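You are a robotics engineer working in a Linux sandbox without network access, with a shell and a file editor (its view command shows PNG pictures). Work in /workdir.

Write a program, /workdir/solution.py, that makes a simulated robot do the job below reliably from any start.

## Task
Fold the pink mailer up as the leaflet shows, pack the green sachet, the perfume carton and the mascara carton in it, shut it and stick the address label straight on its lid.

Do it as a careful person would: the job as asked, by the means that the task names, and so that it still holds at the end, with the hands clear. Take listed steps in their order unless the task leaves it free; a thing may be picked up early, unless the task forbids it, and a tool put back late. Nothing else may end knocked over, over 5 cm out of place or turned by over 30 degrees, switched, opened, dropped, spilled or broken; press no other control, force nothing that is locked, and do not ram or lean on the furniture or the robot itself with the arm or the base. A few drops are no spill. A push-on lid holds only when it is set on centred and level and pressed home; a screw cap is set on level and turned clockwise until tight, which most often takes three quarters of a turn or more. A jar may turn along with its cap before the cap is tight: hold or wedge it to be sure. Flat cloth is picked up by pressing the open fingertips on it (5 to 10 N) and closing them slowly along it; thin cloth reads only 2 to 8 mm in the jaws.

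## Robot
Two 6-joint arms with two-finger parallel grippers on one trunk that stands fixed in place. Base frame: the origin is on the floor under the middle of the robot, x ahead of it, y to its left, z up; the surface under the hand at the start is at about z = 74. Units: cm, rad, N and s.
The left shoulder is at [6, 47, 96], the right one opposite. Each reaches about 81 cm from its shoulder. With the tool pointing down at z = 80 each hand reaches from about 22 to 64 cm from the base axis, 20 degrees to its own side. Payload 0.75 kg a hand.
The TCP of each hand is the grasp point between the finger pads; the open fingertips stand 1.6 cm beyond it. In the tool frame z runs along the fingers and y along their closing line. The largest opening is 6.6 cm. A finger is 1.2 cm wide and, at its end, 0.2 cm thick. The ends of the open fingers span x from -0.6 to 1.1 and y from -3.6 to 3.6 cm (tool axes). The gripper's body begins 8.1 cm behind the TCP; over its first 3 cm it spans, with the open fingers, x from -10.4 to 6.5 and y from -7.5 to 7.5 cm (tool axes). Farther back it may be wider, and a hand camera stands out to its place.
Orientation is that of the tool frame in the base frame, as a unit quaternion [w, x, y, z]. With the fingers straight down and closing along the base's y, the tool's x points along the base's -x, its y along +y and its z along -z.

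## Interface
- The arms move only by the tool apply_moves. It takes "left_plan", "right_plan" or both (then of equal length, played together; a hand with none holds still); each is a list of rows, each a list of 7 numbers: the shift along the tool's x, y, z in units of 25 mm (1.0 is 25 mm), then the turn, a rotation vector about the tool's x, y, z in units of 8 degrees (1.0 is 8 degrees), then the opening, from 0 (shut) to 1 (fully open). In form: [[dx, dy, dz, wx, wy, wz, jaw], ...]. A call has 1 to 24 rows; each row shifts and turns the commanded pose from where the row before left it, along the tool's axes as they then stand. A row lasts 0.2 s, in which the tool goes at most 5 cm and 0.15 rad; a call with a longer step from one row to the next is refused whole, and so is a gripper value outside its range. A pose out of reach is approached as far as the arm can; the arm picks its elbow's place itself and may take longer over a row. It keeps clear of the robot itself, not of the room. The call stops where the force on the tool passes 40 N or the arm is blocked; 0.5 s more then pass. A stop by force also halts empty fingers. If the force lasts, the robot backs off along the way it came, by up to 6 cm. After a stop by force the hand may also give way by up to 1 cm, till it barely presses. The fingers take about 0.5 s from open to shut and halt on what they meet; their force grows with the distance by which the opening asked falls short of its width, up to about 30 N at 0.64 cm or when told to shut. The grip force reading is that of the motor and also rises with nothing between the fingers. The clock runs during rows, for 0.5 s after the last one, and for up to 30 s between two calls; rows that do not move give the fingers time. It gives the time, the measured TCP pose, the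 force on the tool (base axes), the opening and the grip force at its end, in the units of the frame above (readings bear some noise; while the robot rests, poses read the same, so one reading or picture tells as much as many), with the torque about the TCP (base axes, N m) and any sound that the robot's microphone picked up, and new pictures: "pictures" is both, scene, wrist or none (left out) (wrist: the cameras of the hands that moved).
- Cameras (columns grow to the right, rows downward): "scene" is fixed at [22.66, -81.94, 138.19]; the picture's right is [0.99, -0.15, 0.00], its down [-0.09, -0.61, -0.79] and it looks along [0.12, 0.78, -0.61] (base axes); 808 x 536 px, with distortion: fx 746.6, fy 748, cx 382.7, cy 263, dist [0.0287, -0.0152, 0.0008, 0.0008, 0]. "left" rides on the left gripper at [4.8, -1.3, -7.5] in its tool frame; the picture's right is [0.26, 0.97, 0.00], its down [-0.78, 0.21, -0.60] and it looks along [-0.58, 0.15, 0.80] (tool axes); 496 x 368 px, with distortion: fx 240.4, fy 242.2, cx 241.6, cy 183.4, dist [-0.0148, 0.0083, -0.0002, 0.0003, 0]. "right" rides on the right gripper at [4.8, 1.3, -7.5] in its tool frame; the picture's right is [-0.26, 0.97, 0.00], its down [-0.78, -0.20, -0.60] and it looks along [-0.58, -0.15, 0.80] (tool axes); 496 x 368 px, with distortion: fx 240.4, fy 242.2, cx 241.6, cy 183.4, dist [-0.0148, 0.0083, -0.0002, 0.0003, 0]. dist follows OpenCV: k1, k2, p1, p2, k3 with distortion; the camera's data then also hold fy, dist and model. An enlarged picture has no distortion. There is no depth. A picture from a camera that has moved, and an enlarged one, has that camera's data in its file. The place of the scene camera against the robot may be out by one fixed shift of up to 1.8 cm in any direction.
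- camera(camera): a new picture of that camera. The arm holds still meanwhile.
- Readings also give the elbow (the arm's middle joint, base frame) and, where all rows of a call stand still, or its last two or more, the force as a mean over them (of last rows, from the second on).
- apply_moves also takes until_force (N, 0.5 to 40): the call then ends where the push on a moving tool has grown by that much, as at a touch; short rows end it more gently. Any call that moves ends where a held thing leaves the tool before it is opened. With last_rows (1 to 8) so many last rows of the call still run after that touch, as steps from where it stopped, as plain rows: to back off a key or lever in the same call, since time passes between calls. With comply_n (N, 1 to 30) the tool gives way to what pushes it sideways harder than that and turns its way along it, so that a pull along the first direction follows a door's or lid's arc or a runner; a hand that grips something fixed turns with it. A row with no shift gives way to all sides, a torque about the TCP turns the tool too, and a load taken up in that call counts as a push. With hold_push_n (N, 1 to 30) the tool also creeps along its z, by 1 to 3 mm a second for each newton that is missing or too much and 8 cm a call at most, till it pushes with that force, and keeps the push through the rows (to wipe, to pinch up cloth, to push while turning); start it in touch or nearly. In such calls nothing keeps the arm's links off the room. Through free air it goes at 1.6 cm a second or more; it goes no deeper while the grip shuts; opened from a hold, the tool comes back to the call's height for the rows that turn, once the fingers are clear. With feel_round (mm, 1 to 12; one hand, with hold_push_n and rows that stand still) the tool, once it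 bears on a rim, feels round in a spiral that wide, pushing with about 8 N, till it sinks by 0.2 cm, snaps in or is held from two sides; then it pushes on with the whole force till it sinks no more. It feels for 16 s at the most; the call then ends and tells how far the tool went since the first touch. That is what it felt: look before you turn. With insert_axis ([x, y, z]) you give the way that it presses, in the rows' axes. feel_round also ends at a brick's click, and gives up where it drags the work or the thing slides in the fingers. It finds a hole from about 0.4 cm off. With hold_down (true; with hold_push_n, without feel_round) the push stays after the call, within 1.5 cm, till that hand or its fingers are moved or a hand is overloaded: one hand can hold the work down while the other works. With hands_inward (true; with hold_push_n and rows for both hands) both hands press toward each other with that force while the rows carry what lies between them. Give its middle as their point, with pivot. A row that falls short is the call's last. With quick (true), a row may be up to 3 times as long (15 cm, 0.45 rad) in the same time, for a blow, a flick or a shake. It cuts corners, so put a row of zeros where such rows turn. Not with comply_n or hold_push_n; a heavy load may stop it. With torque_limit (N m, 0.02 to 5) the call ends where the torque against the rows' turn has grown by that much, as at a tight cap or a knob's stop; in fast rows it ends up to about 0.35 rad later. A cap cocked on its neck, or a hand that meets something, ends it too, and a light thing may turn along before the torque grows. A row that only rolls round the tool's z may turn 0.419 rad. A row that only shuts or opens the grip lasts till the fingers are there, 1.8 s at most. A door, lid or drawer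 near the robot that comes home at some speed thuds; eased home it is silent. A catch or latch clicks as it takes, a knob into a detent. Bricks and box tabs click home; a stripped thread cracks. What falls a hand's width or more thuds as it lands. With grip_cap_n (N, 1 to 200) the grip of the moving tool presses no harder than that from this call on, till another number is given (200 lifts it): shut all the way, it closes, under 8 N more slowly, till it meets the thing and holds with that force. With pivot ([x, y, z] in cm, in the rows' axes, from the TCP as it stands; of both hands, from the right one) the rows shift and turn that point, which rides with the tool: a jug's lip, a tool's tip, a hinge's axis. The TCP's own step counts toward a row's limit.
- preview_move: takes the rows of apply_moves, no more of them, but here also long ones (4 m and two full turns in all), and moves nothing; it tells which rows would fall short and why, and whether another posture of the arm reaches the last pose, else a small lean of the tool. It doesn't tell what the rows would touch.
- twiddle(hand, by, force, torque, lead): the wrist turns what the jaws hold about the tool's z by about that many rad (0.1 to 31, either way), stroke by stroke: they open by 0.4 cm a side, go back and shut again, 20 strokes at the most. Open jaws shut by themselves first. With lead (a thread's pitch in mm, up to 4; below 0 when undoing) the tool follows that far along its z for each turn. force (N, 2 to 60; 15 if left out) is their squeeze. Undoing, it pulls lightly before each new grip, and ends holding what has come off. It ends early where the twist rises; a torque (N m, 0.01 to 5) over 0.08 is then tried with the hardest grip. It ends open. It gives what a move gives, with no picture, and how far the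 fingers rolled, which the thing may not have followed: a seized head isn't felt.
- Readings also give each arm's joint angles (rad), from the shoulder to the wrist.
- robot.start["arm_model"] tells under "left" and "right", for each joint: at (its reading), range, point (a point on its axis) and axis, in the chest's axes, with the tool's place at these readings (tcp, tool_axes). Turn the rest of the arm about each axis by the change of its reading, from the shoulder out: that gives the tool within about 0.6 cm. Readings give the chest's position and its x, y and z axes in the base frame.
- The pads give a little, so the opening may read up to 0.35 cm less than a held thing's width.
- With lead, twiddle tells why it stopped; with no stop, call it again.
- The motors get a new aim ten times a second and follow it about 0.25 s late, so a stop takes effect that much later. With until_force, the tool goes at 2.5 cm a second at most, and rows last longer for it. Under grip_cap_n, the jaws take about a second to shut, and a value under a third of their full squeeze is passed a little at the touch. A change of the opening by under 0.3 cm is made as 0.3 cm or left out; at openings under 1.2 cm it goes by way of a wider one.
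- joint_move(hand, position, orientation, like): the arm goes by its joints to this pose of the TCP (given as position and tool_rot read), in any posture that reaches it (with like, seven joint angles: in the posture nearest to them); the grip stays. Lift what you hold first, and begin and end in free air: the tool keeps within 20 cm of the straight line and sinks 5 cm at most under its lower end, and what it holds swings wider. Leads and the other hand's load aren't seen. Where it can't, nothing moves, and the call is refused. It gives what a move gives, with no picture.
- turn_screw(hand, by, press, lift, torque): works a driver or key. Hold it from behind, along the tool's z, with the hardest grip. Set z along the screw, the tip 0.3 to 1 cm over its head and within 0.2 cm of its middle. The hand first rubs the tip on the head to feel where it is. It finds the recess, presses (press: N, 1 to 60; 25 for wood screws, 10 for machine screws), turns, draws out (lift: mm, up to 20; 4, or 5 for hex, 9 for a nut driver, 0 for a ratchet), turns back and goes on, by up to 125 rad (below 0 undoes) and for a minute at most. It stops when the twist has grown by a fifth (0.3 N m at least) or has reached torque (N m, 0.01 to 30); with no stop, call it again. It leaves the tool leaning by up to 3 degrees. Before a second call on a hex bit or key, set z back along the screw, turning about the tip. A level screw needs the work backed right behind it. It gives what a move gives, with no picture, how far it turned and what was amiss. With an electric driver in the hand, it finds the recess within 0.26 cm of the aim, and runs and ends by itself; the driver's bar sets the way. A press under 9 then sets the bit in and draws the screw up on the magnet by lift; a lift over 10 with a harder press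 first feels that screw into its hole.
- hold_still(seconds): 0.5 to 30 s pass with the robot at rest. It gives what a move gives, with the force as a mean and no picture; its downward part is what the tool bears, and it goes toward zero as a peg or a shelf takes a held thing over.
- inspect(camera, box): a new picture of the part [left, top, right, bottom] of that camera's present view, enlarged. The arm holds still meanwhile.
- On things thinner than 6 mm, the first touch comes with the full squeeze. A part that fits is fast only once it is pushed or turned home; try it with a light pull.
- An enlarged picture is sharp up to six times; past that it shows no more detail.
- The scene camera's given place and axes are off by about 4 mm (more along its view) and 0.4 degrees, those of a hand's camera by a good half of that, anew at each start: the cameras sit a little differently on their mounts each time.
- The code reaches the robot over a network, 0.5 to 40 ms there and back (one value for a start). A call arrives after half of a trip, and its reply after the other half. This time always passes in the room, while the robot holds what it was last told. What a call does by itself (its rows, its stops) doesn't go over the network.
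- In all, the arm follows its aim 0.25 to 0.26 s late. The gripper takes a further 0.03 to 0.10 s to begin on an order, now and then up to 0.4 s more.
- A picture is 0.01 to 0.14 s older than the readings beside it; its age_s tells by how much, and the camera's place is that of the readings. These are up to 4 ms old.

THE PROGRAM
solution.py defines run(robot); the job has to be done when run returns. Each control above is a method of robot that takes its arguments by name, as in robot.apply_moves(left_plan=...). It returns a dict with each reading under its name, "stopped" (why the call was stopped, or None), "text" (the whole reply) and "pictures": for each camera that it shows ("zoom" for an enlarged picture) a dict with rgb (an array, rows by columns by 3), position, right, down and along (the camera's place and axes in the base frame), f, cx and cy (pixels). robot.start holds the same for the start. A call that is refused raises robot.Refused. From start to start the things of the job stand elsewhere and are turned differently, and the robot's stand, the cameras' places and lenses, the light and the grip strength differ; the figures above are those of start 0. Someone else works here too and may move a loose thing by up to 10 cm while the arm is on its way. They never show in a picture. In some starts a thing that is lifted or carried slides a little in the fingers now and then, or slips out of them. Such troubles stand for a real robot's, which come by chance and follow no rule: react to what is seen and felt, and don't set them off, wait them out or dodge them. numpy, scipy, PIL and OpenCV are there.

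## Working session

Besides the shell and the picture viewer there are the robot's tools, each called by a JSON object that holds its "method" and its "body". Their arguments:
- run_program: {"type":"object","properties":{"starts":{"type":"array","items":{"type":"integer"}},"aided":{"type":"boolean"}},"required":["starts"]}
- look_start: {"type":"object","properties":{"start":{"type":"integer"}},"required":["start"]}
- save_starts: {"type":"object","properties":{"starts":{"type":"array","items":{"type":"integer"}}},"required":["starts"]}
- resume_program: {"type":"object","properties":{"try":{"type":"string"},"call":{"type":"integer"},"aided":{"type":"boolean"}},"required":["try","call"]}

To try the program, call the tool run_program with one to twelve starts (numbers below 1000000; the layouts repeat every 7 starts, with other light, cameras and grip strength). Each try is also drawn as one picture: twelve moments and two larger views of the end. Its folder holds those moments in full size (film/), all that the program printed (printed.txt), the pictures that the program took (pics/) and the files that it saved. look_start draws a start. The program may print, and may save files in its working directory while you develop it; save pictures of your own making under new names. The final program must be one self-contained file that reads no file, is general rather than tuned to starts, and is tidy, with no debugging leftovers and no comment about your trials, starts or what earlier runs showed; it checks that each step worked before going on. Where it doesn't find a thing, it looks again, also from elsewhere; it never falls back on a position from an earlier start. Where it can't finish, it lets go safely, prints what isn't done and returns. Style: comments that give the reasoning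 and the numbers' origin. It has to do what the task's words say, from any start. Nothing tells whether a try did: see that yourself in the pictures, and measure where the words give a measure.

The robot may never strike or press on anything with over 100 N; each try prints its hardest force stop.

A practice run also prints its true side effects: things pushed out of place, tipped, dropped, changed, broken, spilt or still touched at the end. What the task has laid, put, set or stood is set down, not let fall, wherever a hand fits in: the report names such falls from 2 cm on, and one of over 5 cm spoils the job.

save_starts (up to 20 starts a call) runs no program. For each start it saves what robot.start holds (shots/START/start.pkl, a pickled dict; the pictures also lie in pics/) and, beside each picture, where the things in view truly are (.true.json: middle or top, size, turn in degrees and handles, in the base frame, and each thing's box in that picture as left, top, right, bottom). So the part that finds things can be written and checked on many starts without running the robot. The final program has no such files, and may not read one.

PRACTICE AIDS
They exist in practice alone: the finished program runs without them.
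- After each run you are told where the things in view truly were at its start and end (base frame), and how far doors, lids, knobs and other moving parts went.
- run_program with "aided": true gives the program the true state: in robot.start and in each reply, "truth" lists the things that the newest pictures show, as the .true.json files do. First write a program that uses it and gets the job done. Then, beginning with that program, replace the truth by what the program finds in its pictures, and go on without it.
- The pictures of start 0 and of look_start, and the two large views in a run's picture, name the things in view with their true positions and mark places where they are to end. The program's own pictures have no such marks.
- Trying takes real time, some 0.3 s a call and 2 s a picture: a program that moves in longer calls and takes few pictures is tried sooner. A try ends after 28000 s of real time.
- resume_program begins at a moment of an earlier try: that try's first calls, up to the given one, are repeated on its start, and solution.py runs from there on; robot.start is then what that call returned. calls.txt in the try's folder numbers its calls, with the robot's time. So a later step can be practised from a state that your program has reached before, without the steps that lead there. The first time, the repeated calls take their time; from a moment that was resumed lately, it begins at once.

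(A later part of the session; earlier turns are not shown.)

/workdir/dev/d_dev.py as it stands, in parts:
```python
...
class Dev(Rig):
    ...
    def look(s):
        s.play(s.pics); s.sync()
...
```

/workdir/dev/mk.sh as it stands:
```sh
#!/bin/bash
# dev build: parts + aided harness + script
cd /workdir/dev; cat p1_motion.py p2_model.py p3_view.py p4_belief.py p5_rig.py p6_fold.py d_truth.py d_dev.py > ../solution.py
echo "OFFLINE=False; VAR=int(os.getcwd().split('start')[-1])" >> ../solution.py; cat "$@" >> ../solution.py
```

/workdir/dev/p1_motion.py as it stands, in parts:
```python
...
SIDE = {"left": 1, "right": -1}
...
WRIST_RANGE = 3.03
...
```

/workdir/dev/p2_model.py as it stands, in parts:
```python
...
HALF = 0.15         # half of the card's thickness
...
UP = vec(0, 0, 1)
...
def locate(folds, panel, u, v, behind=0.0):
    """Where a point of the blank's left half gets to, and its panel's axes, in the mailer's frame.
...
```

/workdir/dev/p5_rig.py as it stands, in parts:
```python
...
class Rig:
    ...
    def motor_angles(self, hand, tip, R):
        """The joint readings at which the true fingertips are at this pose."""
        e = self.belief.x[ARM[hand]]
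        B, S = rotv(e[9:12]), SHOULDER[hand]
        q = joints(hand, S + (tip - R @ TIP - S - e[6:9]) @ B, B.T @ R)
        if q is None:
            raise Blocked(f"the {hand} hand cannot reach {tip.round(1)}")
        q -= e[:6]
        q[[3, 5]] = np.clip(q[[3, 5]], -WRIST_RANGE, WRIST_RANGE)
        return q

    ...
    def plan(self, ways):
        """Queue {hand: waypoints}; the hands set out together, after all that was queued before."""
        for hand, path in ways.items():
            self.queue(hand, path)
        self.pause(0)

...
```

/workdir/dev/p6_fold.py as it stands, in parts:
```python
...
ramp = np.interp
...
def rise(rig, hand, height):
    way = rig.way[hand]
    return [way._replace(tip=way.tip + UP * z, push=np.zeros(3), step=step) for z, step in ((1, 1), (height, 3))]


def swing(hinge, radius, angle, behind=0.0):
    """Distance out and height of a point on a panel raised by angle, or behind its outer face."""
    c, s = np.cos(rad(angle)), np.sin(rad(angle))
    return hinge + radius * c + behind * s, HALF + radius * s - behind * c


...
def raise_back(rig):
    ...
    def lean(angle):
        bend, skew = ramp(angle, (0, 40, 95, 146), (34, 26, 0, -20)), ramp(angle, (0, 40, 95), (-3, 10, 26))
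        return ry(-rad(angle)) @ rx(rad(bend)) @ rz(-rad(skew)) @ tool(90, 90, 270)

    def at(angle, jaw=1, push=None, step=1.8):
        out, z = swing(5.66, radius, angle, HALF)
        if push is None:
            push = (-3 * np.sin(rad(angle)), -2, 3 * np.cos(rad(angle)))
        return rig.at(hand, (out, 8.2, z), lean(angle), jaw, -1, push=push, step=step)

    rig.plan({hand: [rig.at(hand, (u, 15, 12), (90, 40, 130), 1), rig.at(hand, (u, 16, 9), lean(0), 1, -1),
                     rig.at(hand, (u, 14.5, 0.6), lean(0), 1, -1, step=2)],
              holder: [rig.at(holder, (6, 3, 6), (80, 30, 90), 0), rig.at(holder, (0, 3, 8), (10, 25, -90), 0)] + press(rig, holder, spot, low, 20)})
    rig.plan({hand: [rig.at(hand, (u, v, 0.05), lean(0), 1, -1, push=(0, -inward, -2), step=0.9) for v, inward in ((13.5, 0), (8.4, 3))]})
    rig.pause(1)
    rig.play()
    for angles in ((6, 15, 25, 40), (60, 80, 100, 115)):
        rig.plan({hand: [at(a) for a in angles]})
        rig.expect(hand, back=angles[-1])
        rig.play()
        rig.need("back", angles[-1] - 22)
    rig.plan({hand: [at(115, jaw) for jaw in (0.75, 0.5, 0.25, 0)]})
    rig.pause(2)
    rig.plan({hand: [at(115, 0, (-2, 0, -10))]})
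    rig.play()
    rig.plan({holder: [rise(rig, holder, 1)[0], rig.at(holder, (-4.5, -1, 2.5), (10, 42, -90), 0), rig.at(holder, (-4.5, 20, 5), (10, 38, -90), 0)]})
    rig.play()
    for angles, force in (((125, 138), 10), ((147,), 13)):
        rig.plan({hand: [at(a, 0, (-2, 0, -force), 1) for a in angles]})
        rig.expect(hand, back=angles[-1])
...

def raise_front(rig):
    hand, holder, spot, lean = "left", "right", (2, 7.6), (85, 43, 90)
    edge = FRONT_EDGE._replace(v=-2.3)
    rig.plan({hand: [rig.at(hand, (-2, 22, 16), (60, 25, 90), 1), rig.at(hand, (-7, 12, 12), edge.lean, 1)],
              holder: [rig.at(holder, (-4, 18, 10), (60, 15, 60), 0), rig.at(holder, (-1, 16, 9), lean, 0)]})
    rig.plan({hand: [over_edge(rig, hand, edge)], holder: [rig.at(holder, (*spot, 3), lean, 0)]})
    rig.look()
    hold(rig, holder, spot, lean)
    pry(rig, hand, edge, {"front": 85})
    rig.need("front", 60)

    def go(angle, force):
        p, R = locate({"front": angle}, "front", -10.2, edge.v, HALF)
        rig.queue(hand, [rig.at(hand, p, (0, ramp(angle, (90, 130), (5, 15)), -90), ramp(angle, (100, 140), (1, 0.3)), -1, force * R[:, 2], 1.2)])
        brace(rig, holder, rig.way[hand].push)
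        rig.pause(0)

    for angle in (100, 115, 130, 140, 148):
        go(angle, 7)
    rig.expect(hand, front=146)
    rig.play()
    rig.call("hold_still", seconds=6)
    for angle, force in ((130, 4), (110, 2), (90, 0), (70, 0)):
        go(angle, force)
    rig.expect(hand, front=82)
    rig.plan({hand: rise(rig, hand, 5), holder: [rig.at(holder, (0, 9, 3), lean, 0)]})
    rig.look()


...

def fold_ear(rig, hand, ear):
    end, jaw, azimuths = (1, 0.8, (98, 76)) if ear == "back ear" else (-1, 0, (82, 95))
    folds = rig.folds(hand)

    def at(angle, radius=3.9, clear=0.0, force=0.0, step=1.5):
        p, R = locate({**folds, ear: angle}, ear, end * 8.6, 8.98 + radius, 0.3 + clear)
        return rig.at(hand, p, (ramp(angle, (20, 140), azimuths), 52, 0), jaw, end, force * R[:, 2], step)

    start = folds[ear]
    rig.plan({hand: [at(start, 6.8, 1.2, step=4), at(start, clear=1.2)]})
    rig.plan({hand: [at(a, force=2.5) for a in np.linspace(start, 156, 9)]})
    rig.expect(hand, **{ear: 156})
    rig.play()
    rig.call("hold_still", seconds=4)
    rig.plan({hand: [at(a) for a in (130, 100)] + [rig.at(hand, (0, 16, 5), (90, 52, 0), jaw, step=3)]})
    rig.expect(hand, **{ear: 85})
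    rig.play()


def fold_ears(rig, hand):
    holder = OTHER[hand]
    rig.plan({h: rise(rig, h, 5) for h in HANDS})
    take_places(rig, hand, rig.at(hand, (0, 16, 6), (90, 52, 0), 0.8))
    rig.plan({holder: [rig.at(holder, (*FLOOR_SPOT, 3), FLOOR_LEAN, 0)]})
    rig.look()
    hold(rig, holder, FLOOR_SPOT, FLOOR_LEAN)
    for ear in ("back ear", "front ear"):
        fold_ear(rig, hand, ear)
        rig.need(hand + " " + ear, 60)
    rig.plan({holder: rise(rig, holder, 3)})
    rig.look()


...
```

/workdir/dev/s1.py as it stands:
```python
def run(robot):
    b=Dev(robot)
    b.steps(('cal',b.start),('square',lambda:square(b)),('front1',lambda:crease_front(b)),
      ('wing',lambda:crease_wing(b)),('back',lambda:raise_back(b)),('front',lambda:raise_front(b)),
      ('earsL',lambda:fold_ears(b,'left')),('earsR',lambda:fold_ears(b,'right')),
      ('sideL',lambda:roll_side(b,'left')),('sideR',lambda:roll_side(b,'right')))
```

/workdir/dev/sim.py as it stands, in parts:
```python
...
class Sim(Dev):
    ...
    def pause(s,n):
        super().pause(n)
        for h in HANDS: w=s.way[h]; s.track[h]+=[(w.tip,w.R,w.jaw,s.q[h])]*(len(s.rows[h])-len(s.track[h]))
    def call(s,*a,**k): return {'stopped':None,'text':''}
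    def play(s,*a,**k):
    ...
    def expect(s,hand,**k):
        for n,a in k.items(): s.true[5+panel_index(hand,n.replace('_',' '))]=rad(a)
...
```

```bash
cd /workdir/runs; head -38 028_start1/printed.txt | cut -c1-170; echo; head -44 028_start2/printed.txt | cut -c1-190; ls 028_start1/pics | tr '\n' ' '
```

```text
1 2.3 l 9.9 9.4 15.8 F 3 -10 -0 w6.6; r -3.1 13.3 16.0 F 1 0 2 w6.6;  | 35.0 -4.4 29.8
2 5.8 l 9.4 8.6 14.1 F 5 -5 -4 w6.6; r -2.5 12.4 13.8 F 6 0 -3 w6.6;  | 35.0 -4.4 29.8
shift [ 0.76 -0.04 -0.01]
== mark cal call 2 t 5.8
3 11.3 l 11.8 13.5 0.2 F -8 4 15 w0.0; r 0.6 9.1 0.2 F 4 5 8 w0.0;  | 36.8 -0.4 7.1
4 13.6 l 14.2 13.1 5.4 F 0 1 -4 w0.0; r 1.0 9.3 5.1 F 1 -1 -3 w0.0;  | 37.2 0.4 1.7
5 16.8 l 4.0 13.6 5.4 F -0 1 -4 w0.0; r 3.0 12.3 5.4 F 0 0 -4 w0.0;  | 38.0 1.2 0.2
== mark square call 5 t 16.8
6 21.1 l -9.5 3.0 4.7 F -4 6 2 w6.6; r 3.3 -2.9 2.7 F -7 7 2 w0.0;  | 38.0 1.2 0.1
7 22.7 r 3.5 -2.9 0.2 F -7 9 17 w0.0;  | 38.1 1.4 0.2
  touch right 0.16 -> 0.22
8 24.8 l -8.6 3.3 0.3 F -16 2 -5 w6.6; r 3.5 -2.9 0.2 F 7 4 17 w0.0;  | 38.2 1.4 0.2
9 26.9 l -8.1 3.1 2.6 F -14 2 -4 w6.6; r 3.6 -2.9 0.2 F 3 6 19 w0.0; F=21 | 38.2 1.4 0.6
10 27.7 l -7.7 3.1 3.4 F -13 4 -4 w6.6; r 3.6 -2.9 0.2 F 5 4 20 w0.0; F=29 | 38.2 1.4 0.6
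11 29.8 l -9.2 3.0 4.9 F 0 0 -3 w6.6; r 3.4 -2.8 1.7 F 7 -6 -5 w0.0; F=10 | 38.3 1.3 1.0
12 30.7 l -9.4 3.0 5.6 F 1 1 -4 w6.6; r 3.5 -2.8 2.6 F -2 1 -3 w0.0; F=10 | 38.3 1.3 1.0
== mark front1 call 12 t 30.7
13 34.5 l 17.1 11.7 5.5 F -9 4 2 w6.6; r 17.1 3.0 2.8 F -10 7 3 w0.0; F=10 | 38.3 1.3 0.8
14 36.0 r 17.2 3.1 0.3 F -9 6 17 w0.0; F=10 | 38.3 1.3 0.9
  touch right 0.28 -> 0.31
15 38.2 l 17.2 10.8 1.5 F 0 14 -2 w6.6; r 17.1 3.1 0.3 F -7 14 19 w0.0; F=10 Lw=2 | 38.4 1.4 0.9
16 40.5 l 17.3 8.8 5.7 F -1 9 5 w6.6; r 17.3 3.0 0.3 F 7 2 15 w0.0; F=10 Lw=52 | 38.4 1.4 0.5
17 41.4 l 17.3 6.9 6.8 F -6 10 11 w6.6; r 17.3 3.0 0.2 F 8 0 15 w0.0; F=10 Lw=74 | 38.4 1.4 0.5
18 43.5 l 17.3 11.4 6.0 F -1 0 -4 w6.6; r 16.7 3.2 1.5 F 11 -9 -5 w0.0; F=10 Lw=34 | 38.1 1.2 0.2
19 44.5 l 17.1 10.5 8.3 F -0 0 -4 w6.6; r 16.9 3.2 2.2 F 11 -8 -5 w0.0; F=10 Lw=34 | 38.1 1.2 0.2
== mark wing call 19 t 44.5
20 49.9 l 16.2 14.0 11.5 F 9 -2 -4 w6.6; r -1.9 -3.0 0.7 F -2 8 3 w0.0; F=10 Lw=34 | 38.1 1.2 0.2
21 53.6 l 16.4 6.6 2.7 F -8 7 6 w6.6; r -1.9 -2.9 0.3 F -3 5 26 w0.0; F=10 Lw=34 | 38.1 1.2 0.1
22 55.5 l 11.9 6.5 9.1 F 10 -2 -6 w6.6; F=10 B=39 Lid=6 Lw=34 | 38.1 1.2 0.0
23 58.4 l -2.4 8.3 8.7 F 6 -2 -5 w6.6; F=10 B=115 Lid=6 Lw=34 | 38.1 1.2 0.0
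24 60.5 l 0.4 7.6 10.4 F -6 4 15 w0.3; F=10 B=115 Lid=3 Lw=-7 | 38.1 1.2 0.0
25 63.1 r -4.3 20.2 5.3 F 2 -5 -4 w0.0; F=10 B=121 Lid=-2 Lw=-6 | 38.5 1.3 -1.7
26 64.6 l -2.9 8.3 7.3 F 5 -3 3 w0.4; F=10 B=138 Lid=6 Lw=-13 Rbe=-3 | 38.1 1.6 -4.4
27 65.5 l -3.8 8.4 5.7 F 3 1 13 w0.6; F=10 B=138 Lid=17 Lw=-21 Rbe=-8 | 37.9 1.7 -4.0
28 66.2 F=10 B=138 Lid=15 Lbe=-13 Lw=-22 Rbe=-8 | 38.1 1.6 -4.7
30 75.5 l 7.3 8.2 11.6 F -5 2 5 w0.2; F=10 B=91 Lid=-6 Lo=4 Lbe=-12 Lw=2 Rbe=-8 | 40.2 0.8 0.0 z74.7 t4
31 77.4 l 6.6 14.9 16.1 F 6 -1 -3 w3.9; F=10 B=91 Lo=4 Lbe=-12 Lw=2 Rbe=-12 | 40.9 0.8 -1.9
== mark back call 31 t 77.4

1 2.9 l 5.1 12.7 15.9 F 7 -6 -1 w6.6; r 2.8 13.4 16.0 F -6 4 -0 w6.6;  | 37.0 -1.5 5.1
2 6.5 l 5.1 11.5 14.2 F 7 -3 -4 w6.6; r 2.9 12.3 14.0 F 6 -3 -3 w6.6;  | 37.0 -1.5 5.1
shift [0.41 0.44 0.01]
== mark cal call 2 t 6.5
3 12.2 l 5.6 14.6 5.4 F 1 1 -5 w0.0; r 2.8 10.8 5.4 F 0 1 -4 w0.0;  | 38.3 0.5 -0.4
4 13.0  | 38.3 0.5 -0.4
== mark square call 4 t 13.0
5 17.3 l -9.6 2.9 4.7 F -2 7 1 w6.6; r 3.4 -3.1 3.0 F -6 6 2 w0.0;  | 38.3 0.6 -0.5
6 18.9 r 3.4 -3.1 0.2 F -6 8 16 w0.0;  | 38.3 0.6 -0.3
  touch right 0.20 -> 0.24
7 21.1 l -8.5 3.2 0.5 F -14 -1 -4 w6.6; r 3.5 -2.9 0.2 F 4 6 20 w0.0; F=2 | 38.4 0.6 -0.5
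8 23.2 l -7.7 3.2 3.5 F -13 3 -4 w6.6; r 3.6 -2.9 0.3 F 3 6 20 w0.0; F=30 | 38.4 0.6 -0.3
9 25.3 l -9.5 3.0 4.9 F 0 -0 -4 w6.6; r 3.2 -2.9 1.6 F 6 -6 -4 w0.0; F=10 | 38.4 0.5 -0.0
10 26.3 l -9.5 3.1 5.5 F 0 2 -5 w6.6; r 3.1 -2.8 2.2 F -1 -0 -4 w0.0; F=10 | 38.4 0.5 -0.0
== mark front1 call 10 t 26.3
11 30.0 l 17.1 11.4 5.7 F -7 4 2 w6.6; r 17.0 3.0 2.7 F -10 6 3 w0.0; F=10 | 38.4 0.5 0.0
12 31.6 r 17.0 3.0 0.2 F -3 2 15 w0.0; F=10 | 38.5 0.6 0.0
  touch right 0.22 -> 0.26
13 33.7 l 17.2 10.7 1.5 F -5 18 -2 w6.6; r 17.2 3.1 0.2 F -4 12 20 w0.0; F=10 | 38.6 0.7 -0.2
14 35.9 l 14.1 5.0 4.6 F -1 0 -4 w6.6; r 17.2 2.9 0.3 F 1 7 17 w0.0; F=10 | 38.6 0.8 -0.5
15 36.9 l 14.9 5.1 5.2 F -10 7 2 w6.6; r 17.2 2.9 0.3 F -3 7 18 w0.0; F=10 | 38.6 0.9 -0.5
16 39.0 l 17.4 11.4 5.9 F 2 -1 -4 w6.6; r 16.7 3.0 1.3 F 11 -7 -5 w0.0; F=10 | 38.4 0.7 -0.8
17 39.9 l 17.2 11.3 5.5 F -9 4 1 w6.6; r 17.0 3.2 2.2 F 10 -6 -4 w0.0; F=10 | 38.4 0.7 -0.8
18 41.5 r 17.1 3.2 0.2 F -6 5 16 w0.0; F=10 | 38.5 0.8 -0.8
  touch right 0.18 -> 0.22
19 43.7 l 17.3 10.7 1.5 F -0 17 -1 w6.6; r 17.2 3.1 0.3 F -5 15 21 w0.0; F=10 Lw=2 | 38.5 0.9 -0.9
20 45.9 l 17.5 9.9 4.4 F -6 15 2 w6.6; r 17.2 3.1 0.3 F -5 12 20 w0.0; F=10 Lw=33 | 38.6 0.9 -1.0
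21 47.0 l 17.4 6.9 6.8 F -6 10 10 w6.6; r 17.2 3.1 0.3 F -1 8 20 w0.0; F=10 Lw=75 | 38.6 0.9 -1.2
22 49.1 l 17.1 11.2 5.8 F 1 -1 -4 w6.6; r 16.8 3.2 1.4 F 11 -7 -5 w0.0; F=10 Lw=35 | 38.3 0.8 -1.4
23 50.0 l 17.1 10.5 8.2 F -1 1 -3 w6.6; r 17.0 3.2 2.2 F 11 -6 -5 w0.0; F=10 Lw=35 | 38.3 0.8 -1.4
== mark wing call 23 t 50.0
24 55.4 l 16.3 14.0 11.4 F 10 -3 -4 w6.6; r -1.9 -3.0 0.7 F -2 7 4 w0.0; F=10 Lw=35 | 38.3 0.8 -1.5
25 59.1 l 16.7 6.7 2.8 F -8 7 5 w6.6; r -1.7 -2.8 0.2 F -3 7 25 w0.0; F=10 Lw=35 | 38.3 0.8 -1.4
26 61.0 l 12.2 6.6 9.2 F 9 -2 -6 w6.6; F=10 B=38 Lid=6 Lw=35 | 38.3 0.8 -1.4
27 64.1 l -2.4 8.2 8.7 F 7 -1 -4 w6.6; F=10 B=115 Lid=6 Lw=35 | 38.2 0.8 -1.5
28 66.2 l 0.5 7.7 10.3 F -7 4 14 w0.3; F=10 B=114 Lid=3 Lw=-9 | 38.2 0.8 -1.6
29 68.7 r -4.3 19.9 5.2 F 1 -4 -3 w0.0; F=10 B=114 Lid=-2 Lo=12 Lbe=-16 Lw=-2 Ro=-5 | 35.2 -1.8 -16.0 z76.1 t12
30 70.2 l -3.1 7.8 7.5 F 4 -3 5 w0.2; F=10 B=114 Lo=6 Lfe=6 Lbe=-14 Rbe=-4 | 34.2 0.4 -24.4
31 71.1 l -3.9 8.1 6.2 F 1 3 17 w0.4; F=8 B=114 Lid=8 Lo=6 Lfe=6 Lbe=-16 Lw=-9 Rbe=-10 | 34.4 0.3 -24.4
32 71.8 F=8 B=114 Lid=7 Lo=6 Lfe=6 Lbe=-16 Lw=-9 Rbe=-16 | 34.0 0.5 -25.1
34 81.3 l 7.0 7.7 11.4 F -8 -1 5 w0.2; F=8 B=90 Lid=-4 Lo=7 Lfe=6 Lbe=-16 Lw=11 Ro=-2 Rt=-2 Ri=-2 Rbe=-15 | 33.9 -0.8 -29.0 z75.3 t7
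35 83.2 l 6.9 15.0 15.7 F -1 -1 -3 w3.9; F=8 B=90 Lid=-4 Lo=7 Lfe=6 Lbe=-15 Lw=5 Rbe=-15 | 34.5 -1.5 -23.9
== mark back call 35 t 83.2
36 88.6 l -5.8 14.5 13.2 F -4 2 1 w6.4; r -2.5 17.1 9.5 F -1 -1 3 w0.0; F=8 B=90 Lid=-4 Lo=6 Lfe=6 Lbe=-15 Lw=5 Rbe=-15 | 34.5 -1.5 -23.9
000_left.json 000_left.png 000_right.json 000_right.png 000_scene.json 000_scene.png 001_left.json 001_left.png 001_right.json 001_right.png 002_left.json 002_left.png 002_right.json 002_right.png 006_left.json 006_left.png 006_right.json 006_right.png 006_scene.json 006_scene.png 007_left.json 007_left.png 007_right.json 007_right.png 007_scene.json 007_scene.png 008_left.json 008_left.png 008_right.json 008_right.png 008_scene.json 008_scene.png 014_left.json 014_left.png 014_right.json 014_right.png 014_scene.json 014_scene.png 015_left.json 015_left.png 015_right.json 015_right.png 015_scene.json 015_scene.png 016_left.json 016_left.png 016_right.json 016_right.png 016_scene.json 016_scene.png 022_left.json 022_left.png 022_right.json 022_right.png 022_scene.json 022_scene.png 023_left.json 023_left.png 023_right.json 023_right.png 023_scene.json 023_scene.png 035_left.json 035_left.png 035_right.json 035_right.png 035_scene.json 035_scene.png 039_left.json 039_left.png 039_right.json 039_right.png 039_scene.json 039_scene.png 042_left.json 042_left.png 042_right.json 042_right.png 042_scene.json 042_scene.png 051_left.json 051_left.png 051_right.json 051_right.png 051_scene.json 051_scene.png 054_left.json 054_left.png 054_right.json 054_right.png 054_scene.json 054_scene.png 064_left.json 064_left.png 064_right.json 064_right.png 064_scene.json 064_scene.png 
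```

View /workdir/runs/028_start1/film.png

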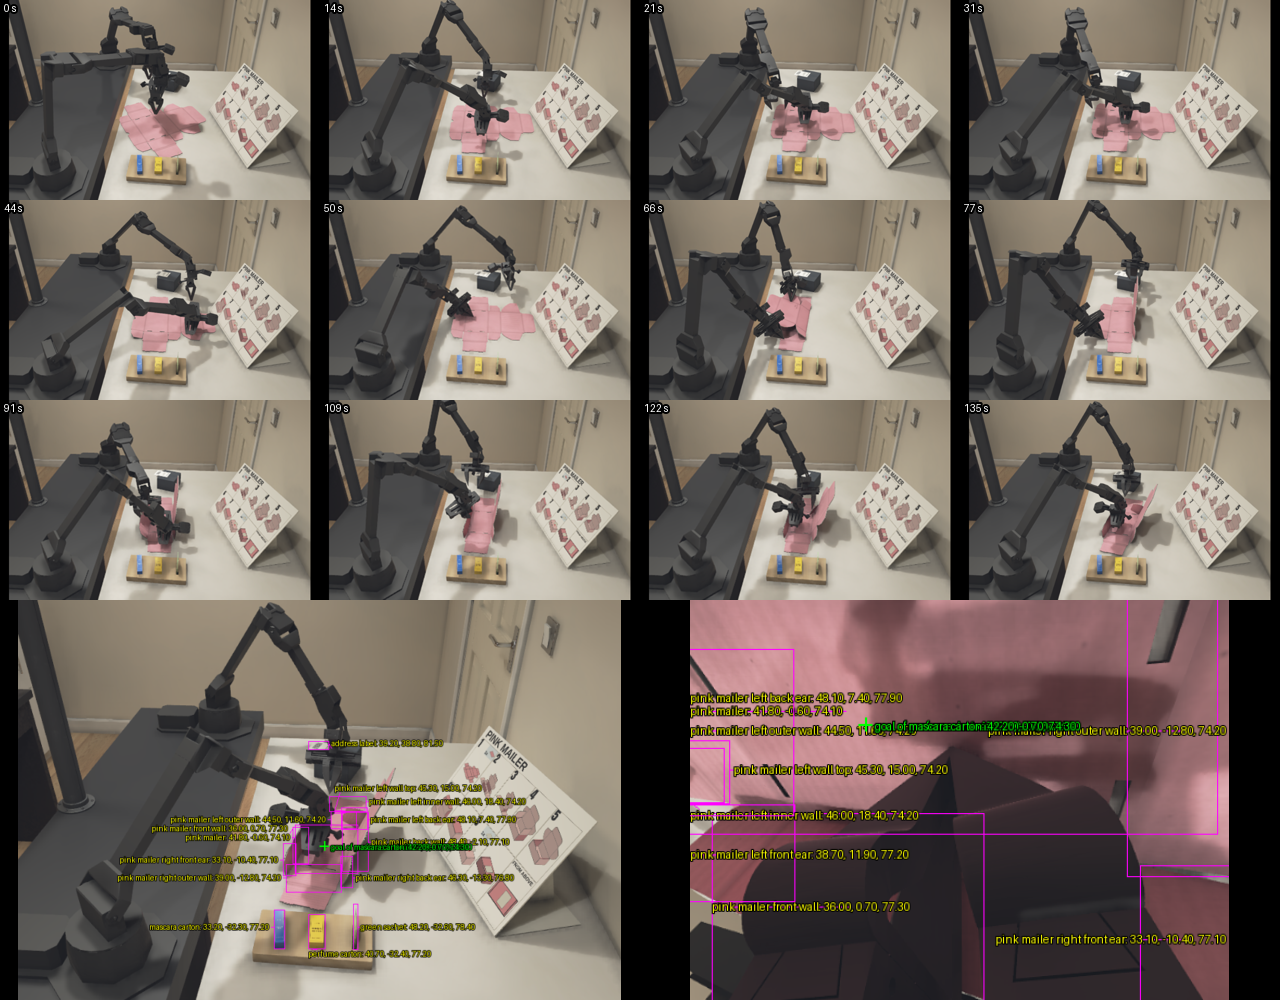

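```bash
cd /workdir/dev
python - <<'EOF'
s=open('p5_rig.py').read()
s=s.replace("        q -= e[:6]\n","        q -= e[:6]\n        q[5] = SIDE[hand] * ((SIDE[hand] * q[5] + 2.3) % (2 * np.pi) - 2.3)\n")
open('p5_rig.py','w').write(s)
s=open('p6_fold.py').read()
s=s.replace("ramp(angle, (0, 40, 95, 146), (34, 26, 0, -20))","ramp(angle, (0, 40, 95), (34, 26, 0))")
s=s.replace("def at(angle, jaw=1, push=None, step=1.8):\n        out, z = swing(5.66, radius, angle, HALF)","def at(angle, jaw=1, push=None, step=1.8, v=8.2):\n        out, z = swing(5.66, radius, angle, HALF)")
s=s.replace("(out, 8.2, z), lean(angle), jaw, -1","(out, v, z), lean(angle), jaw, -1")
a=s.index("    rig.plan({hand: [at(115, jaw)"); b=s.index("def raise_front")
s=s[:a]+'''    rig.plan({hand: [at(112, jaw, v=5.8) for jaw in (1, 0.75, 0.5, 0.25, 0)]})
    rig.pause(2)

    def held(angle, force, step=1.8):
        return at(angle, 0, (0, -0.2 * force, -force), step, 5.8)

    rig.plan({hand: [held(114, 9)]})
    rig.play()
    rig.plan({holder: [rise(rig, holder, 1)[0], rig.at(holder, (-4.5, -1, 2.5), (10, 42, -90), 0), rig.at(holder, (-4.5, 20, 5), (10, 38, -90), 0)]})
    rig.play()
    for angle, force in ((130, 9), (141, 10)):
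        rig.plan({hand: [held(angle, force, 1)]})
        rig.expect(hand, back=angle)
        rig.play()
    rig.look()
    rig.call("hold_still", seconds=6)
    rig.plan({hand: [held(angle, force) for angle, force in ((125, 9), (110, 8), (95, 6), (88, 2))]})
    rig.expect(hand, back=84, wing=10)
    rig.play()
    out, z = swing(5.66, radius, 86)
    rig.plan({hand: [rig.at(hand, (out, 5.8, z), lean(86), 0.7)]})
    rig.pause(2)
    rig.plan({hand: [rig.at(hand, (out, 15, z + 5), lean(86), 0.7)]})
    rig.look()


'''+s[b:]
s=s.replace("(60, 80, 100, 115)","(60, 80, 100, 112)")
a=s.index("def fold_ear(");b=s.index("def fold_ears")
s=s[:a]+'''def fold_ear(rig, hand, ear):
    end, jaws, azimuths = (1, (0.6, 0.8), (98, 76)) if ear == "back ear" else (-1, (0.6, 0), (82, 98))
    folds = rig.folds(hand)

    def at(angle, radius=4.3, clear=0.0, force=0.0, step=1.5):
        p, R = locate({**folds, ear: angle}, ear, end * 6.8, 8.98 + radius, 0.2 + clear)
        lean = ramp(angle, (20, 140), azimuths) + end * max(0, -angle), 47, 0
        return rig.at(hand, (*p[:2], max(p[2], 1.3)), lean, ramp(angle, (70, 120), jaws), end, force * R[:, 2], step)

    start = folds[ear]
    outside = at(start, 6.8, 1.3, step=4)
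    rig.plan({hand: [outside._replace(tip=outside.tip + 3 * UP), outside, at(start, clear=1.3)]})
    rig.play()
    rig.plan({hand: [at(a, force=2) for a in np.linspace(start, 156, 9)]})
    rig.expect(hand, **{ear: 156})
    rig.play(chunk=3)
    rig.call("hold_still", seconds=4)
    rig.plan({hand: [at(a) for a in (130, 100)] + [rig.at(hand, (0, 16, 5), (90, 47, 0), rig.way[hand].jaw, step=3)]})
    rig.expect(hand, **{ear: 85})
    rig.play()


'''+s[b:]
s=s.replace("rig.at(hand, (0, 16, 6), (90, 52, 0), 0.8)","rig.at(hand, (0, 16, 6), (90, 47, 0), 0.8)")
open('p6_fold.py','w').write(s)
EOF
cat > chk.sh <<'EOF'
#!/bin/bash
cd /workdir/dev; python sim.py $1 ${2:-37,-1.5,5} 2>&1 | sed -E 's/ \[[lr] fin-[A-Za-z]{1,3} (0\.[0-9]|-0\.[0-4])@[0-9]+\]//g' | grep -v 'rows [0-9]*$' | cut -c1-300
EOF
chmod +x chk.sh; ./chk.sh s1.py | head -30; ./mk.sh s1.py
```

```text
== cal t 4
== square t 9
== front1 t 21
== wing t 33
raise_back:172 rows 46 [l fin-table 0.7@45] [l fin-Lw -0.8@45] [l q46 0.0@34]
raise_back:176 rows 44 [l q46 0.1@0] [l rail-Lw -0.5@0] [l fin-Lid -0.6@2] [l fin-Flap 0.3@4] [l fin-Lw -0.6@26]
raise_back:176 rows 11 [l fin-Lw -0.5@6]
raise_back:185 rows 10 [l rail-Lw 0.6@9] [l fin-Lw -1.2@8]
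raise_back:187 rows 10 [l rail-Lw 0.6@0] [l fin-Lw -1.2@0]
raise_back:191 rows 4 [l rail-Lw 0.7@3] [l fin-Lid -0.5@2] [l fin-Lw -1.2@3]
raise_back:191 rows 3 [l rail-Lw 0.7@2] [l fin-Lw -1.2@2]
raise_back:196 rows 11 [l rail-Lw 0.5@10] [l fin-Lid -0.6@10] [l fin-Lw -1.2@8]
raise_back:201 rows 6 [l rail-Lw 0.5@0]
== back t 67
== front t 85
fold_ear:262 rows 15 [l rail-Lfe 0.5@14] [l rail-Lw -1.2@14]
fold_ear:266 rows 7 [l rail-Lfe 0.2@0] [l rail-Lw -0.7@0] [l fin-Lbe -0.6@0]
fold_ear:262 rows 14 [l rail-Lw -0.7@8]
fold_ear:266 rows 7 [l rail-Lw -0.7@2] [l fin-Lfe -0.7@0]
== earsL t 110
fold_ear:262 rows 15 [r rail-Rfe 0.5@14] [r rail-Rw -0.7@14]
fold_ear:266 rows 7 [r rail-Rfe 0.2@0] [r rail-Rw -0.2@0] [r fin-Rbe -0.6@0]
fold_ear:262 rows 14 [r rail-Rw -0.4@8]
fold_ear:266 rows 7 [r rail-Rw 0.2@2] [r fin-Rfe -0.7@0]
== earsR t 132
roll_side:312 rows 13 [l rail-feeder 0.6@0]
roll_side:312 rows 4 [l cube-Lw 0.5@3]
roll_side:312 rows 4 [l cube-Lw 0.3@3]
roll_side:312 rows 1 [l cube-Lw 0.4@0]
roll_side:312 rows 1 [l cube-Lw 0.4@0]
```

```bash
cd /workdir/dev; python - <<'EOF'
s=open('p5_rig.py').read()
s=s.replace("        q[5] = SIDE[hand] * ((SIDE[hand] * q[5] + 2.3) % (2 * np.pi) - 2.3)\n","""        if abs(q[5]) > 2.6 and q[5] * self.q[hand][5] < -5:     # just past the stop: stay there rather than spin round
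            q[5] = np.sign(self.q[hand][5]) * WRIST_RANGE
""")
open('p5_rig.py','w').write(s)
s=open('p6_fold.py').read()
s=s.replace("(1, (0.6, 0.8), (98, 76))","(1, (0.6, 0.85), (98, 73))").replace("(-1, (0.6, 0), (82, 98))","(-1, (0.6, 0), (82, 92))").replace("end * max(0, -angle), 47, 0","end * max(0, -angle), 52, 0").replace("ramp(angle, (70, 120), jaws)","ramp(angle, (50, 100), jaws)").replace("(90, 47, 0)","(90, 52, 0)").replace("ramp(angle, (20, 140), azimuths)","ramp(angle, (20, 140) if end > 0 else (110, 150), azimuths)")
open('p6_fold.py','w').write(s)
EOF
./chk.sh s1.py | head -26; ./mk.sh s1.py
```

```text
== cal t 4
== square t 9
== front1 t 21
== wing t 33
raise_back:172 rows 40 [l fin-table 0.7@32] [l fin-Lw -0.8@38]
raise_back:176 rows 7 [l rail-Lw -0.5@0] [l cube-Lw 0.7@2] [l fin-Lid -0.5@0] [l fin-Lw -0.5@6]
raise_back:176 rows 11 [l fin-Lw -0.5@6]
raise_back:185 rows 10 [l rail-Lw 0.6@9] [l fin-Lw -1.2@8]
raise_back:187 rows 10 [l rail-Lw 0.6@0] [l fin-Lw -1.2@0]
raise_back:191 rows 4 [l rail-Lw 0.7@3] [l fin-Lid -0.5@2] [l fin-Lw -1.2@3]
raise_back:191 rows 3 [l rail-Lw 0.7@2] [l fin-Lw -1.2@2]
raise_back:196 rows 11 [l rail-Lw 0.5@10] [l fin-Lid -0.6@10] [l fin-Lw -1.2@8]
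raise_back:201 rows 6 [l rail-Lw 0.5@0]
== back t 58
== front t 76
fold_ear:262 rows 15 [l rail-Lfe -0.2@14] [l rail-Lw -0.8@14] [l fin-Lfe -1.1@10] [l rail-F 0.7@14]
fold_ear:266 rows 7 [l rail-Lfe -0.2@0] [l rail-Lw -0.3@0] [l fin-Lfe -1.1@2] [l fin-Lbe -0.7@0]
fold_ear:266 rows 7 [l rail-Lw 0.8@2] [l fin-Lfe -0.7@0]
== earsL t 100
fold_ear:259 rows 5 [r cube-block 0.3@2] [r motor-sachet 0.0@2]
fold_ear:262 rows 15 [r rail-Rfe -0.2@14] [r rail-Rw -0.2@14] [r fin-Rfe -1.1@10] [r rail-F 0.7@14]
fold_ear:266 rows 7 [r rail-Rfe -0.2@0] [r rail-Rw 0.3@0] [r fin-Rfe -1.1@2] [r fin-Rbe -0.7@0]
fold_ear:259 rows 5 [r cube-block 0.2@2]
fold_ear:266 rows 7 [r fin-Rfe -0.7@0]
== earsR t 121
roll_side:312 rows 13 [l rail-feeder 0.6@0]
```

```bash
cd /workdir/dev; python - <<'EOF'
s=open('p6_fold.py').read()
s=s.replace("(1, (0.6, 0.85), (98, 73))","(1, (0.6, 0.35, 0.85), (98, 90, 74))").replace("(-1, (0.6, 0), (82, 92))","(-1, (0.6, 0, 0), (82, 82, 92))").replace("ramp(angle, (50, 100), jaws)","ramp(angle, (50, 100, 150), jaws)").replace("ramp(angle, (20, 140) if end > 0 else (110, 150), azimuths)","ramp(angle, (20, 100, 150), azimuths)")
s=s.replace("""    outside = at(start, 6.8, 1.3, step=4)
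    rig.plan({hand: [outside._replace(tip=outside.tip + 3 * UP), outside, at(start, clear=1.3)]})""","""    rig.plan({hand: [way._replace(tip=way.tip + z * UP) for way, z in
                     ((at(start, 6.8, 1.3, step=4), 2.7), (at(start, clear=1.3), 1.5), (at(start, clear=1.3), 0))]})""")
open('p6_fold.py','w').write(s)
EOF
./chk.sh s1.py | sed -n 15,26p; ./mk.sh s1.py
```

```text
== front t 76
fold_ear:262 rows 12 [l rail-Lfe -0.1@11] [l rail-Lw -0.9@11]
fold_ear:266 rows 7 [l rail-Lfe -0.1@0] [l rail-Lw -0.9@0] [l fin-Lbe -0.7@0]
fold_ear:266 rows 7 [l rail-Lw 0.7@2] [l fin-Lfe -0.7@0]
== earsL t 99
fold_ear:262 rows 12 [r rail-Rfe -0.1@11] [r rail-Rw -0.4@8]
fold_ear:266 rows 7 [r rail-Rfe -0.1@0] [r rail-Rw -0.3@0] [r fin-Rbe -0.7@0]
fold_ear:266 rows 7 [r fin-Rfe -0.7@0]
== earsR t 120
roll_side:312 rows 13 [l rail-feeder 0.6@0]
roll_side:312 rows 4 [l cube-Lw 0.5@3]
roll_side:312 rows 4 [l cube-Lw 0.3@3]
```

{"method": "run_program", "body": {"starts": [1,2], "aided": true}}

```text
start 1: the program ran to its end; ended at 88 s after 35 calls; force stops 0; side effects: swap box is still touched; picture: runs/029_start1/film.png
truly, at the start (base frame, cm): pink mailer middle [35.0, -4.4, 74.1], turned -60.0 degrees; green sachet middle [48.2, -32.6, 78.4], turned -91.0 degrees; pink mailer inside top [35.4, -4.2, 74.3], turned -60.0 degrees; perfume carton middle [40.7, -32.4, 77.2], turned -89.0 degrees; mascara carton middle [33.2, -32.3, 77.2], turned -83.0 degrees; address label middle [39.2, 38.8, 81.5], turned -110.0 degrees; sample block middle [40.2, -32.4, 75.2], turned -91.0 degrees; pink mailer left outer wall middle [28.8, 6.4, 74.1], turned to -0.0 degrees (shut 90.0, open 0.0); pink mailer right inner wall middle [44.7, -21.3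, 74.1], turned to 0.0 degrees (shut 90.0, open 0.0); pink mailer left back ear middle [36.9, 9.9, 74.1], turned to 0.0 degrees (shut 90.0, open 0.0); pink mailer right wall top middle [43.0, -18.3, 74.1], turned to 0.0 degrees (shut 90.0, open 0.0); pink mailer back wall middle [42.7, 0.0, 74.1], turned to -0.0 degrees (shut 90.0, open 0.0); pink mailer right front ear middle [33.2, -18.7, 74.1], turned to -0.0 degrees (shut 90.0, open 0.0); pink mailer left wall top middle [27.1, 9.5, 74.1], turned to 0.0 degrees (shut 90.0, open 0.0); pink mailer right outer wall middle [41.3, -15.3, 74.1], turned to -0.0 degrees (shut 90.0, open 0.0); pink mailer left front ear middle [21.8, 1.3, 74.1], turned to -0.0 degrees (shut 90.0, open 0.0)
truly, at the end (base frame, cm): pink mailer middle [33.1, -3.0, 74.1], turned -111.0 degrees; green sachet middle [48.1, -32.7, 78.4], turned -90.0 degrees; pink mailer inside top [33.4, -3.1, 74.3], turned -111.0 degrees; perfume carton middle [40.6, -32.6, 77.2], turned -88.0 degrees; mascara carton middle [33.1, -32.5, 77.2], turned -82.0 degrees; address label middle [39.2, 38.8, 81.5], turned -110.0 degrees; pink mailer right outer wall middle [28.5, -14.6, 74.2], turned to 0.6 degrees (shut 90.0, open 0.0); pink mailer right back ear middle [34.7, -16.0, 77.1], turned to 1.4 degrees (shut 90.0, open 0.0); pink mailer front wall middle [24.9, 0.2, 74.7], turned to 9.4 degrees (shut 90.0, open 0.0); pink mailer right wall top middle [27.2, -17.9, 74.2], turned to 0.4 degrees (shut 90.0, open 0.0); pink mailer back wall middle [39.0, -5.3, 77.2], turned to 77.3 degrees (shut 90.0, open 0.0); pink mailer right front ear middle [20.8, -10.5, 74.7], turned to 0.8 degrees (shut 90.0, open 0.0); pink mailer right inner wall middle [26.0,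 -21.1, 74.3], turned to 0.5 degrees (shut 90.0, open 0.0); pink mailer right lid wing middle [36.9, -15.8, 85.7], turned to -1.4 degrees (shut 90.0, open 0.0); pink mailer lid middle [40.7, -5.9, 85.7], turned to 0.9 degrees (shut 90.0, open 0.0); pink mailer left front ear middle [29.2, 10.9, 74.7], turned to 1.0 degrees (shut 90.0, open 0.0)
truly, parts that move: pink mailer left outer wall turns from 90 (shut) to 0 (open) degrees: -0 at the start, -0 to 2.4 on the way, 0.3 at the end; pink mailer right inner wall turns from 90 (shut) to 0 (open) degrees: 0 at the start, 0 to 0.9 on the way, 0.5 at the end; pink mailer left back ear turns from 90 (shut) to 0 (open) degrees: 0 at the start, -3.1 to 0.2 on the way, -1.1 at the end; pink mailer right wall top turns from 90 (shut) to 0 (open) degrees: 0 at the start, 0 to 0.7 on the way, 0.4 at the end; pink mailer back wall turns from 90 (shut) to 0 (open) degrees: -0 at the start, -0 to 135.9 on the way, 77.3 at the end; pink mailer right front ear turns from 90 (shut) to 0 (open) degrees: -0 at the start, -0 to 0.8 on the way, 0.8 at the end; pink mailer left wall top turns from 90 (shut) to 0 (open) degrees: 0 at the start, 0 to 1.4 on the way, 1.1 at the end; pink mailer right outer wall turns from 90 (shut) to 0 (open) degrees: -0 at the start, -0.7 to 0.7 on the way, 0.6 at the end
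 F -12 3 -2 w6.6; r 3.5 -2.8 0.2 F 4 4 19 w0.0; F=32 | 38.1 1.3 0.7
10 28.9 l -9.5 2.8 4.7 F -1 1 -4 w6.6; r 3.3 -2.7 1.5 F 4 -4 -4 w0.0; F=11 | 38.2 1.2 0.9
11 29.9 l -9.7 2.8 5.6 F 0 0 -3 w6.6; r 3.5 -2.9 2.5 F -1 -0 -3 w0.0; F=11 | 38.2 1.2 0.9
== mark front1 call 11 t 29.9
12 33.6 l 17.3 11.6 5.5 F -9 5 2 w6.6; r 17.1 3.1 2.9 F -11 7 2 w0.0; F=11 | 38.2 1.2 1.0
13 35.2 r 17.1 3.2 0.2 F -5 5 15 w0.0; F=11 | 38.2 1.2 1.0
  touch right 0.20 -> 0.25
14 37.3 l 17.2 10.7 1.5 F 3 13 -4 w6.6; r 17.2 3.1 0.2 F 1 8 18 w0.0; F=11 | 38.2 1.3 1.1
15 39.4 l 17.3 9.0 5.5 F -1 10 4 w6.6; r 17.3 3.1 0.3 F -2 10 18 w0.0; F=11 Lw=48 | 38.3 1.3 0.8
16 40.3 l 17.1 6.7 6.9 F -6 8 10 w6.6; r 17.3 3.1 0.2 F 1 4 17 w0.0; F=11 Lw=77 | 38.3 1.3 0.8
17 42.5 l 17.0 11.2 5.9 F -0 -0 -5 w6.6; r 16.8 3.2 1.5 F 10 -5 -4 w0.0; F=11 Lw=36 | 38.0 1.1 0.5
18 43.4 l 17.1 10.4 8.5 F 0 0 -5 w6.6; r 16.9 3.1 2.3 F 11 -7 -6 w0.0; F=11 Lw=36 | 38.0 1.1 0.5
== mark wing call 18 t 43.4
19 48.8 l 16.3 14.0 11.5 F 8 -3 -4 w6.6; r -1.7 -2.8 0.5 F -1 7 3 w0.0; F=11 Lw=36 | 38.0 1.1 0.6
20 52.5 l 16.4 6.5 2.8 F -8 8 6 w6.6; r -1.6 -2.8 0.3 F -1 5 24 w0.0; F=11 Lw=36 | 38.0 1.1 0.6
21 54.4 l 11.9 6.5 9.1 F 9 -0 -7 w6.6; F=11 B=39 Lid=5 Lw=36 | 38.0 1.1 0.5
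22 57.1 l -2.0 7.7 9.1 F 6 -2 -4 w6.6; F=11 B=112 Lid=5 Lw=36 | 38.0 1.1 0.5
23 59.6 l 0.5 5.2 10.2 F 0 -0 9 w0.2; F=11 B=116 Lw=5 | 37.9 1.1 0.5
24 62.2 r -4.3 20.1 5.4 F 2 -4 -3 w0.0; F=11 B=104 Lid=7 Lw=-2 | 35.5 -2.1 1.0 z74.3 t2
25 63.5 l -2.1 5.9 7.4 F 1 -0 3 w0.2; F=11 B=122 Lid=6 | 35.4 -2.0 0.1
26 64.6 l -3.4 5.9 6.1 F 3 -1 5 w0.2; F=11 B=136 Lid=4 | 35.6 -2.1 -0.3
27 65.3 F=11 B=136 Lid=4 Lbe=-2 Rbe=-2 | 35.6 -2.1 -0.4
29 74.6 l 5.9 5.8 10.4 F -6 3 1 w0.2; F=11 B=83 Lid=2 Lo=2 Lw=26 Rbe=2 Rw=-2 | 33.0 -3.2 -23.0 z76.0 t8
30 76.5 l 6.2 14.9 16.3 F 6 -2 -4 w4.6; F=11 B=78 Lo=2 Lw=19 | 33.0 -3.0 -21.3
== mark back call 30 t 76.5
31 81.9 l -5.5 15.1 13.4 F -7 4 -0 w6.4; r -2.2 17.0 9.3 F 1 -1 3 w0.0; F=11 B=78 Lw=19 | 33.0 -3.0 -21.2
32 84.4 l -9.3 -2.4 5.6 F -6 7 1 w6.4; r 2.0 7.3 3.0 F -2 4 3 w0.0; F=9 B=78 Lw=19 | 33.0 -3.0 -21.3
33 85.9 r 2.2 7.6 0.3 F -1 4 13 w0.0; F=9 B=77 Lw=19 | 33.1 -3.0 -21.3
  touch right 0.27 -> 0.30
  !! ["left hand out of reach, approached as far as the arm can: row 2 (row 2: the arm would meet the robot's body; short by 1.6 cm and 0.0 rad)"]
34 86.9 l -8.8 -2.4 4.6 F 2 0 8 w6.4; r 2.1 7.6 0.2 F -1 2 14 w0.0; F=9 B=77 Lw=19 | 33.1 -3.0 -21.3
BLOCKED a pose was out of reach
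35 87.6 F=9 B=77 Lw=19 | 33.1 -3.0 -21.3

start 2: the program ran to its end; ended at 22 s after 9 calls; force stops 1, the hardest at 40 N; side effects: swap box is still touched; picture: runs/029_start2/film.png
truly, at the start (base frame, cm): pink mailer middle [37.0, -1.5, 74.1], turned -85.0 degrees; green sachet middle [46.6, -34.2, 78.4], turned -90.0 degrees; pink mailer inside top [37.4, -1.5, 74.3], turned -85.0 degrees; perfume carton middle [39.1, -34.2, 77.2], turned -87.0 degrees; mascara carton middle [31.6, -34.2, 77.2], turned -81.0 degrees; address label middle [38.8, 37.5, 81.5], turned -105.0 degrees; pink mailer left outer wall middle [35.8, 10.9, 74.1], turned to -0.0 degrees (shut 90.0, open 0.0); pink mailer left front ear middle [27.3, 9.2, 74.1], turned to -0.0 degrees (shut 90.0, open 0.0); pink mailer front wall middle [28.2, -2.3, 74.1], turned to 0.0 degrees (shut 90.0, open 0.0); pink mailer left wall top middle [35.5, 14.4, 74.1], turned to 0.0 degrees (shut 90.0, open 0.0); pink mailer left back ear middle [44.6, 10.7, 74.1], turned to 0.0 degrees (shut 90.0, open 0.0); pink mailer back wall middle [45.7, -0.7, 74.1], turned to -0.0 degrees (shut 90.0, open 0.0); pink mailer left inner wall middle [35.2, 17.8, 74.1], turned to 0.0 degrees (shut 90.0, open 0.0); pink mailer right outer wall middle [38.1, -14.0, 74.1], turned to -0.0 degrees (shut 90.0, open 0.0); pink mailer right front ear middle [29.4, -13.7, 74.1], turned to -0.0 degrees (shut 90.0, open 0.0); pink mailer left lid wing middle [53.4, 10.5, 74.1], turned to 0.0 degrees (shut 90.0, open 0.0)
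truly, at the end (base frame, cm): pink mailer middle [38.6, 0.7, 74.2], turned -90.0 degrees; green sachet middle [46.6, -34.2, 78.4], turned -90.0 degrees; pink mailer inside top [39.0, 0.7, 74.3], turned -90.0 degrees; perfume carton middle [39.1, -34.2, 77.2], turned -87.0 degrees; mascara carton middle [31.6, -34.2, 77.2], turned -81.0 degrees; address label middle [38.8, 37.5, 81.5], turned -105.0 degrees; pink mailer front wall middle [29.9, 0.6, 74.2], turned to 0.5 degrees (shut 90.0, open 0.0); pink mailer back wall middle [47.5, 0.7, 74.1], turned to -0.0 degrees (shut 90.0, open 0.0); pink mailer left front ear middle [30.0, 12.1, 74.2], turned to 0.1 degrees (shut 90.0, open 0.0); pink mailer left back ear middle [47.3, 12.2, 74.2], turned to 0.5 degrees (shut 90.0, open 0.0); pink mailer left outer wall middle [38.6, 13.2, 74.2], turned to 0.5 degrees (shut 90.0, open 0.0); pink mailer lid middle [56.1, 0.7, 74.1], turned to 0.0 degrees (shut 90.0, open 0.0); pink mailer right front ear middle [30.0, -10.9, 74.2], turned to 0.0 degrees (shut 90.0, open 0.0); pink mailer left wall top middle [38.6, 16.6, 74.2], turned to 0.5 degrees (shut 90.0, open 0.0); pink mailer right outer wall middle [38.7, -11.8, 74.2], turned to 0.1 degrees (shut 90.0, open 0.0); pink mailer left lid wing middle [56.1, 11.2, 74.2], turned to 0.2 degrees (shut 90.0, open 0.0)
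truly, parts that move: pink mailer left outer wall turns from 90 (shut) to 0 (open) degrees: -0 at the start, -0 to 0.5 on the way, 0.5 at the end; pink mailer left front ear turns from 90 (shut) to 0 (open) degrees: -0 at the start, -0 to 0.1 on the way, 0.1 at the end; pink mailer front wall turns from 90 (shut) to 0 (open) degrees: 0 at the start, 0 to 0.8 on the way, 0.5 at the end; pink mailer left wall top turns from 90 (shut) to 0 (open) degrees: 0 at the start, 0 to 0.6 on the way, 0.5 at the end; pink mailer left back ear turns from 90 (shut) to 0 (open) degrees: 0 at the start, 0 to 0.5 on the way, 0.5 at the end; pink mailer back wall turns from 90 (shut) to 0 (open) degrees: -0 at the start, -0 to -0 on the way, -0 at the end; pink mailer left inner wall turns from 90 (shut) to 0 (open) degrees: 0 at the start, 0 to 0 on the way, 0 at the end; pink mailer right outer wall turns from 90 (shut) to 0 (open) degrees: -0 at the start, -0 to 0.1 on the way, 0.1 at the end
1 2.8 l 5.1 12.7 16.0 F 6 -6 -1 w6.6; r 2.8 13.4 16.0 F -6 4 -0 w6.6;  | 37.0 -1.5 5.1
2 6.3 l 5.1 11.6 14.1 F 6 -3 -4 w6.6; r 2.8 12.3 14.0 F 5 -3 -3 w6.6;  | 37.0 -1.5 5.1
shift [0.42 0.44 0.01]
== mark cal call 2 t 6.3
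3 11.8 l 5.6 14.7 5.3 F 0 2 -5 w0.0; r 2.8 10.8 5.3 F -1 1 -4 w0.0;  | 38.3 0.6 -0.5
4 12.5  | 38.3 0.6 -0.5
== mark square call 4 t 12.5
5 16.9 l -9.6 2.9 4.7 F -3 7 2 w6.6; r 3.5 -3.1 2.8 F -5 5 2 w0.0;  | 38.3 0.6 -0.5
6 18.4 r 3.7 -3.0 0.3 F -1 3 14 w0.0;  | 38.3 0.7 -0.4
  touch right 0.27 -> 0.30
7 20.6 l -8.6 3.1 0.4 F -15 2 -6 w6.6; r 3.7 -2.9 0.3 F 7 4 19 w0.0;  | 38.4 0.7 -0.4
  !! ['stopped in row 3 (right hand): the force on the tool passed its limit at 40 N (the readings are from after the stop); the commanded pose is now the measured one']
8 21.6 l -8.4 2.9 1.1 F -0 -1 2 w6.6; r 3.7 -3.0 0.3 F 2 -2 -0 w0.0;  | 38.6 0.7 0.2
BLOCKED stopped in row 3 (right hand): the force on the tool passed its limit at 40 N (the readings are from after the stop); the commanded pose is now the measured one
9 22.3  | 38.6 0.7 0.2
```

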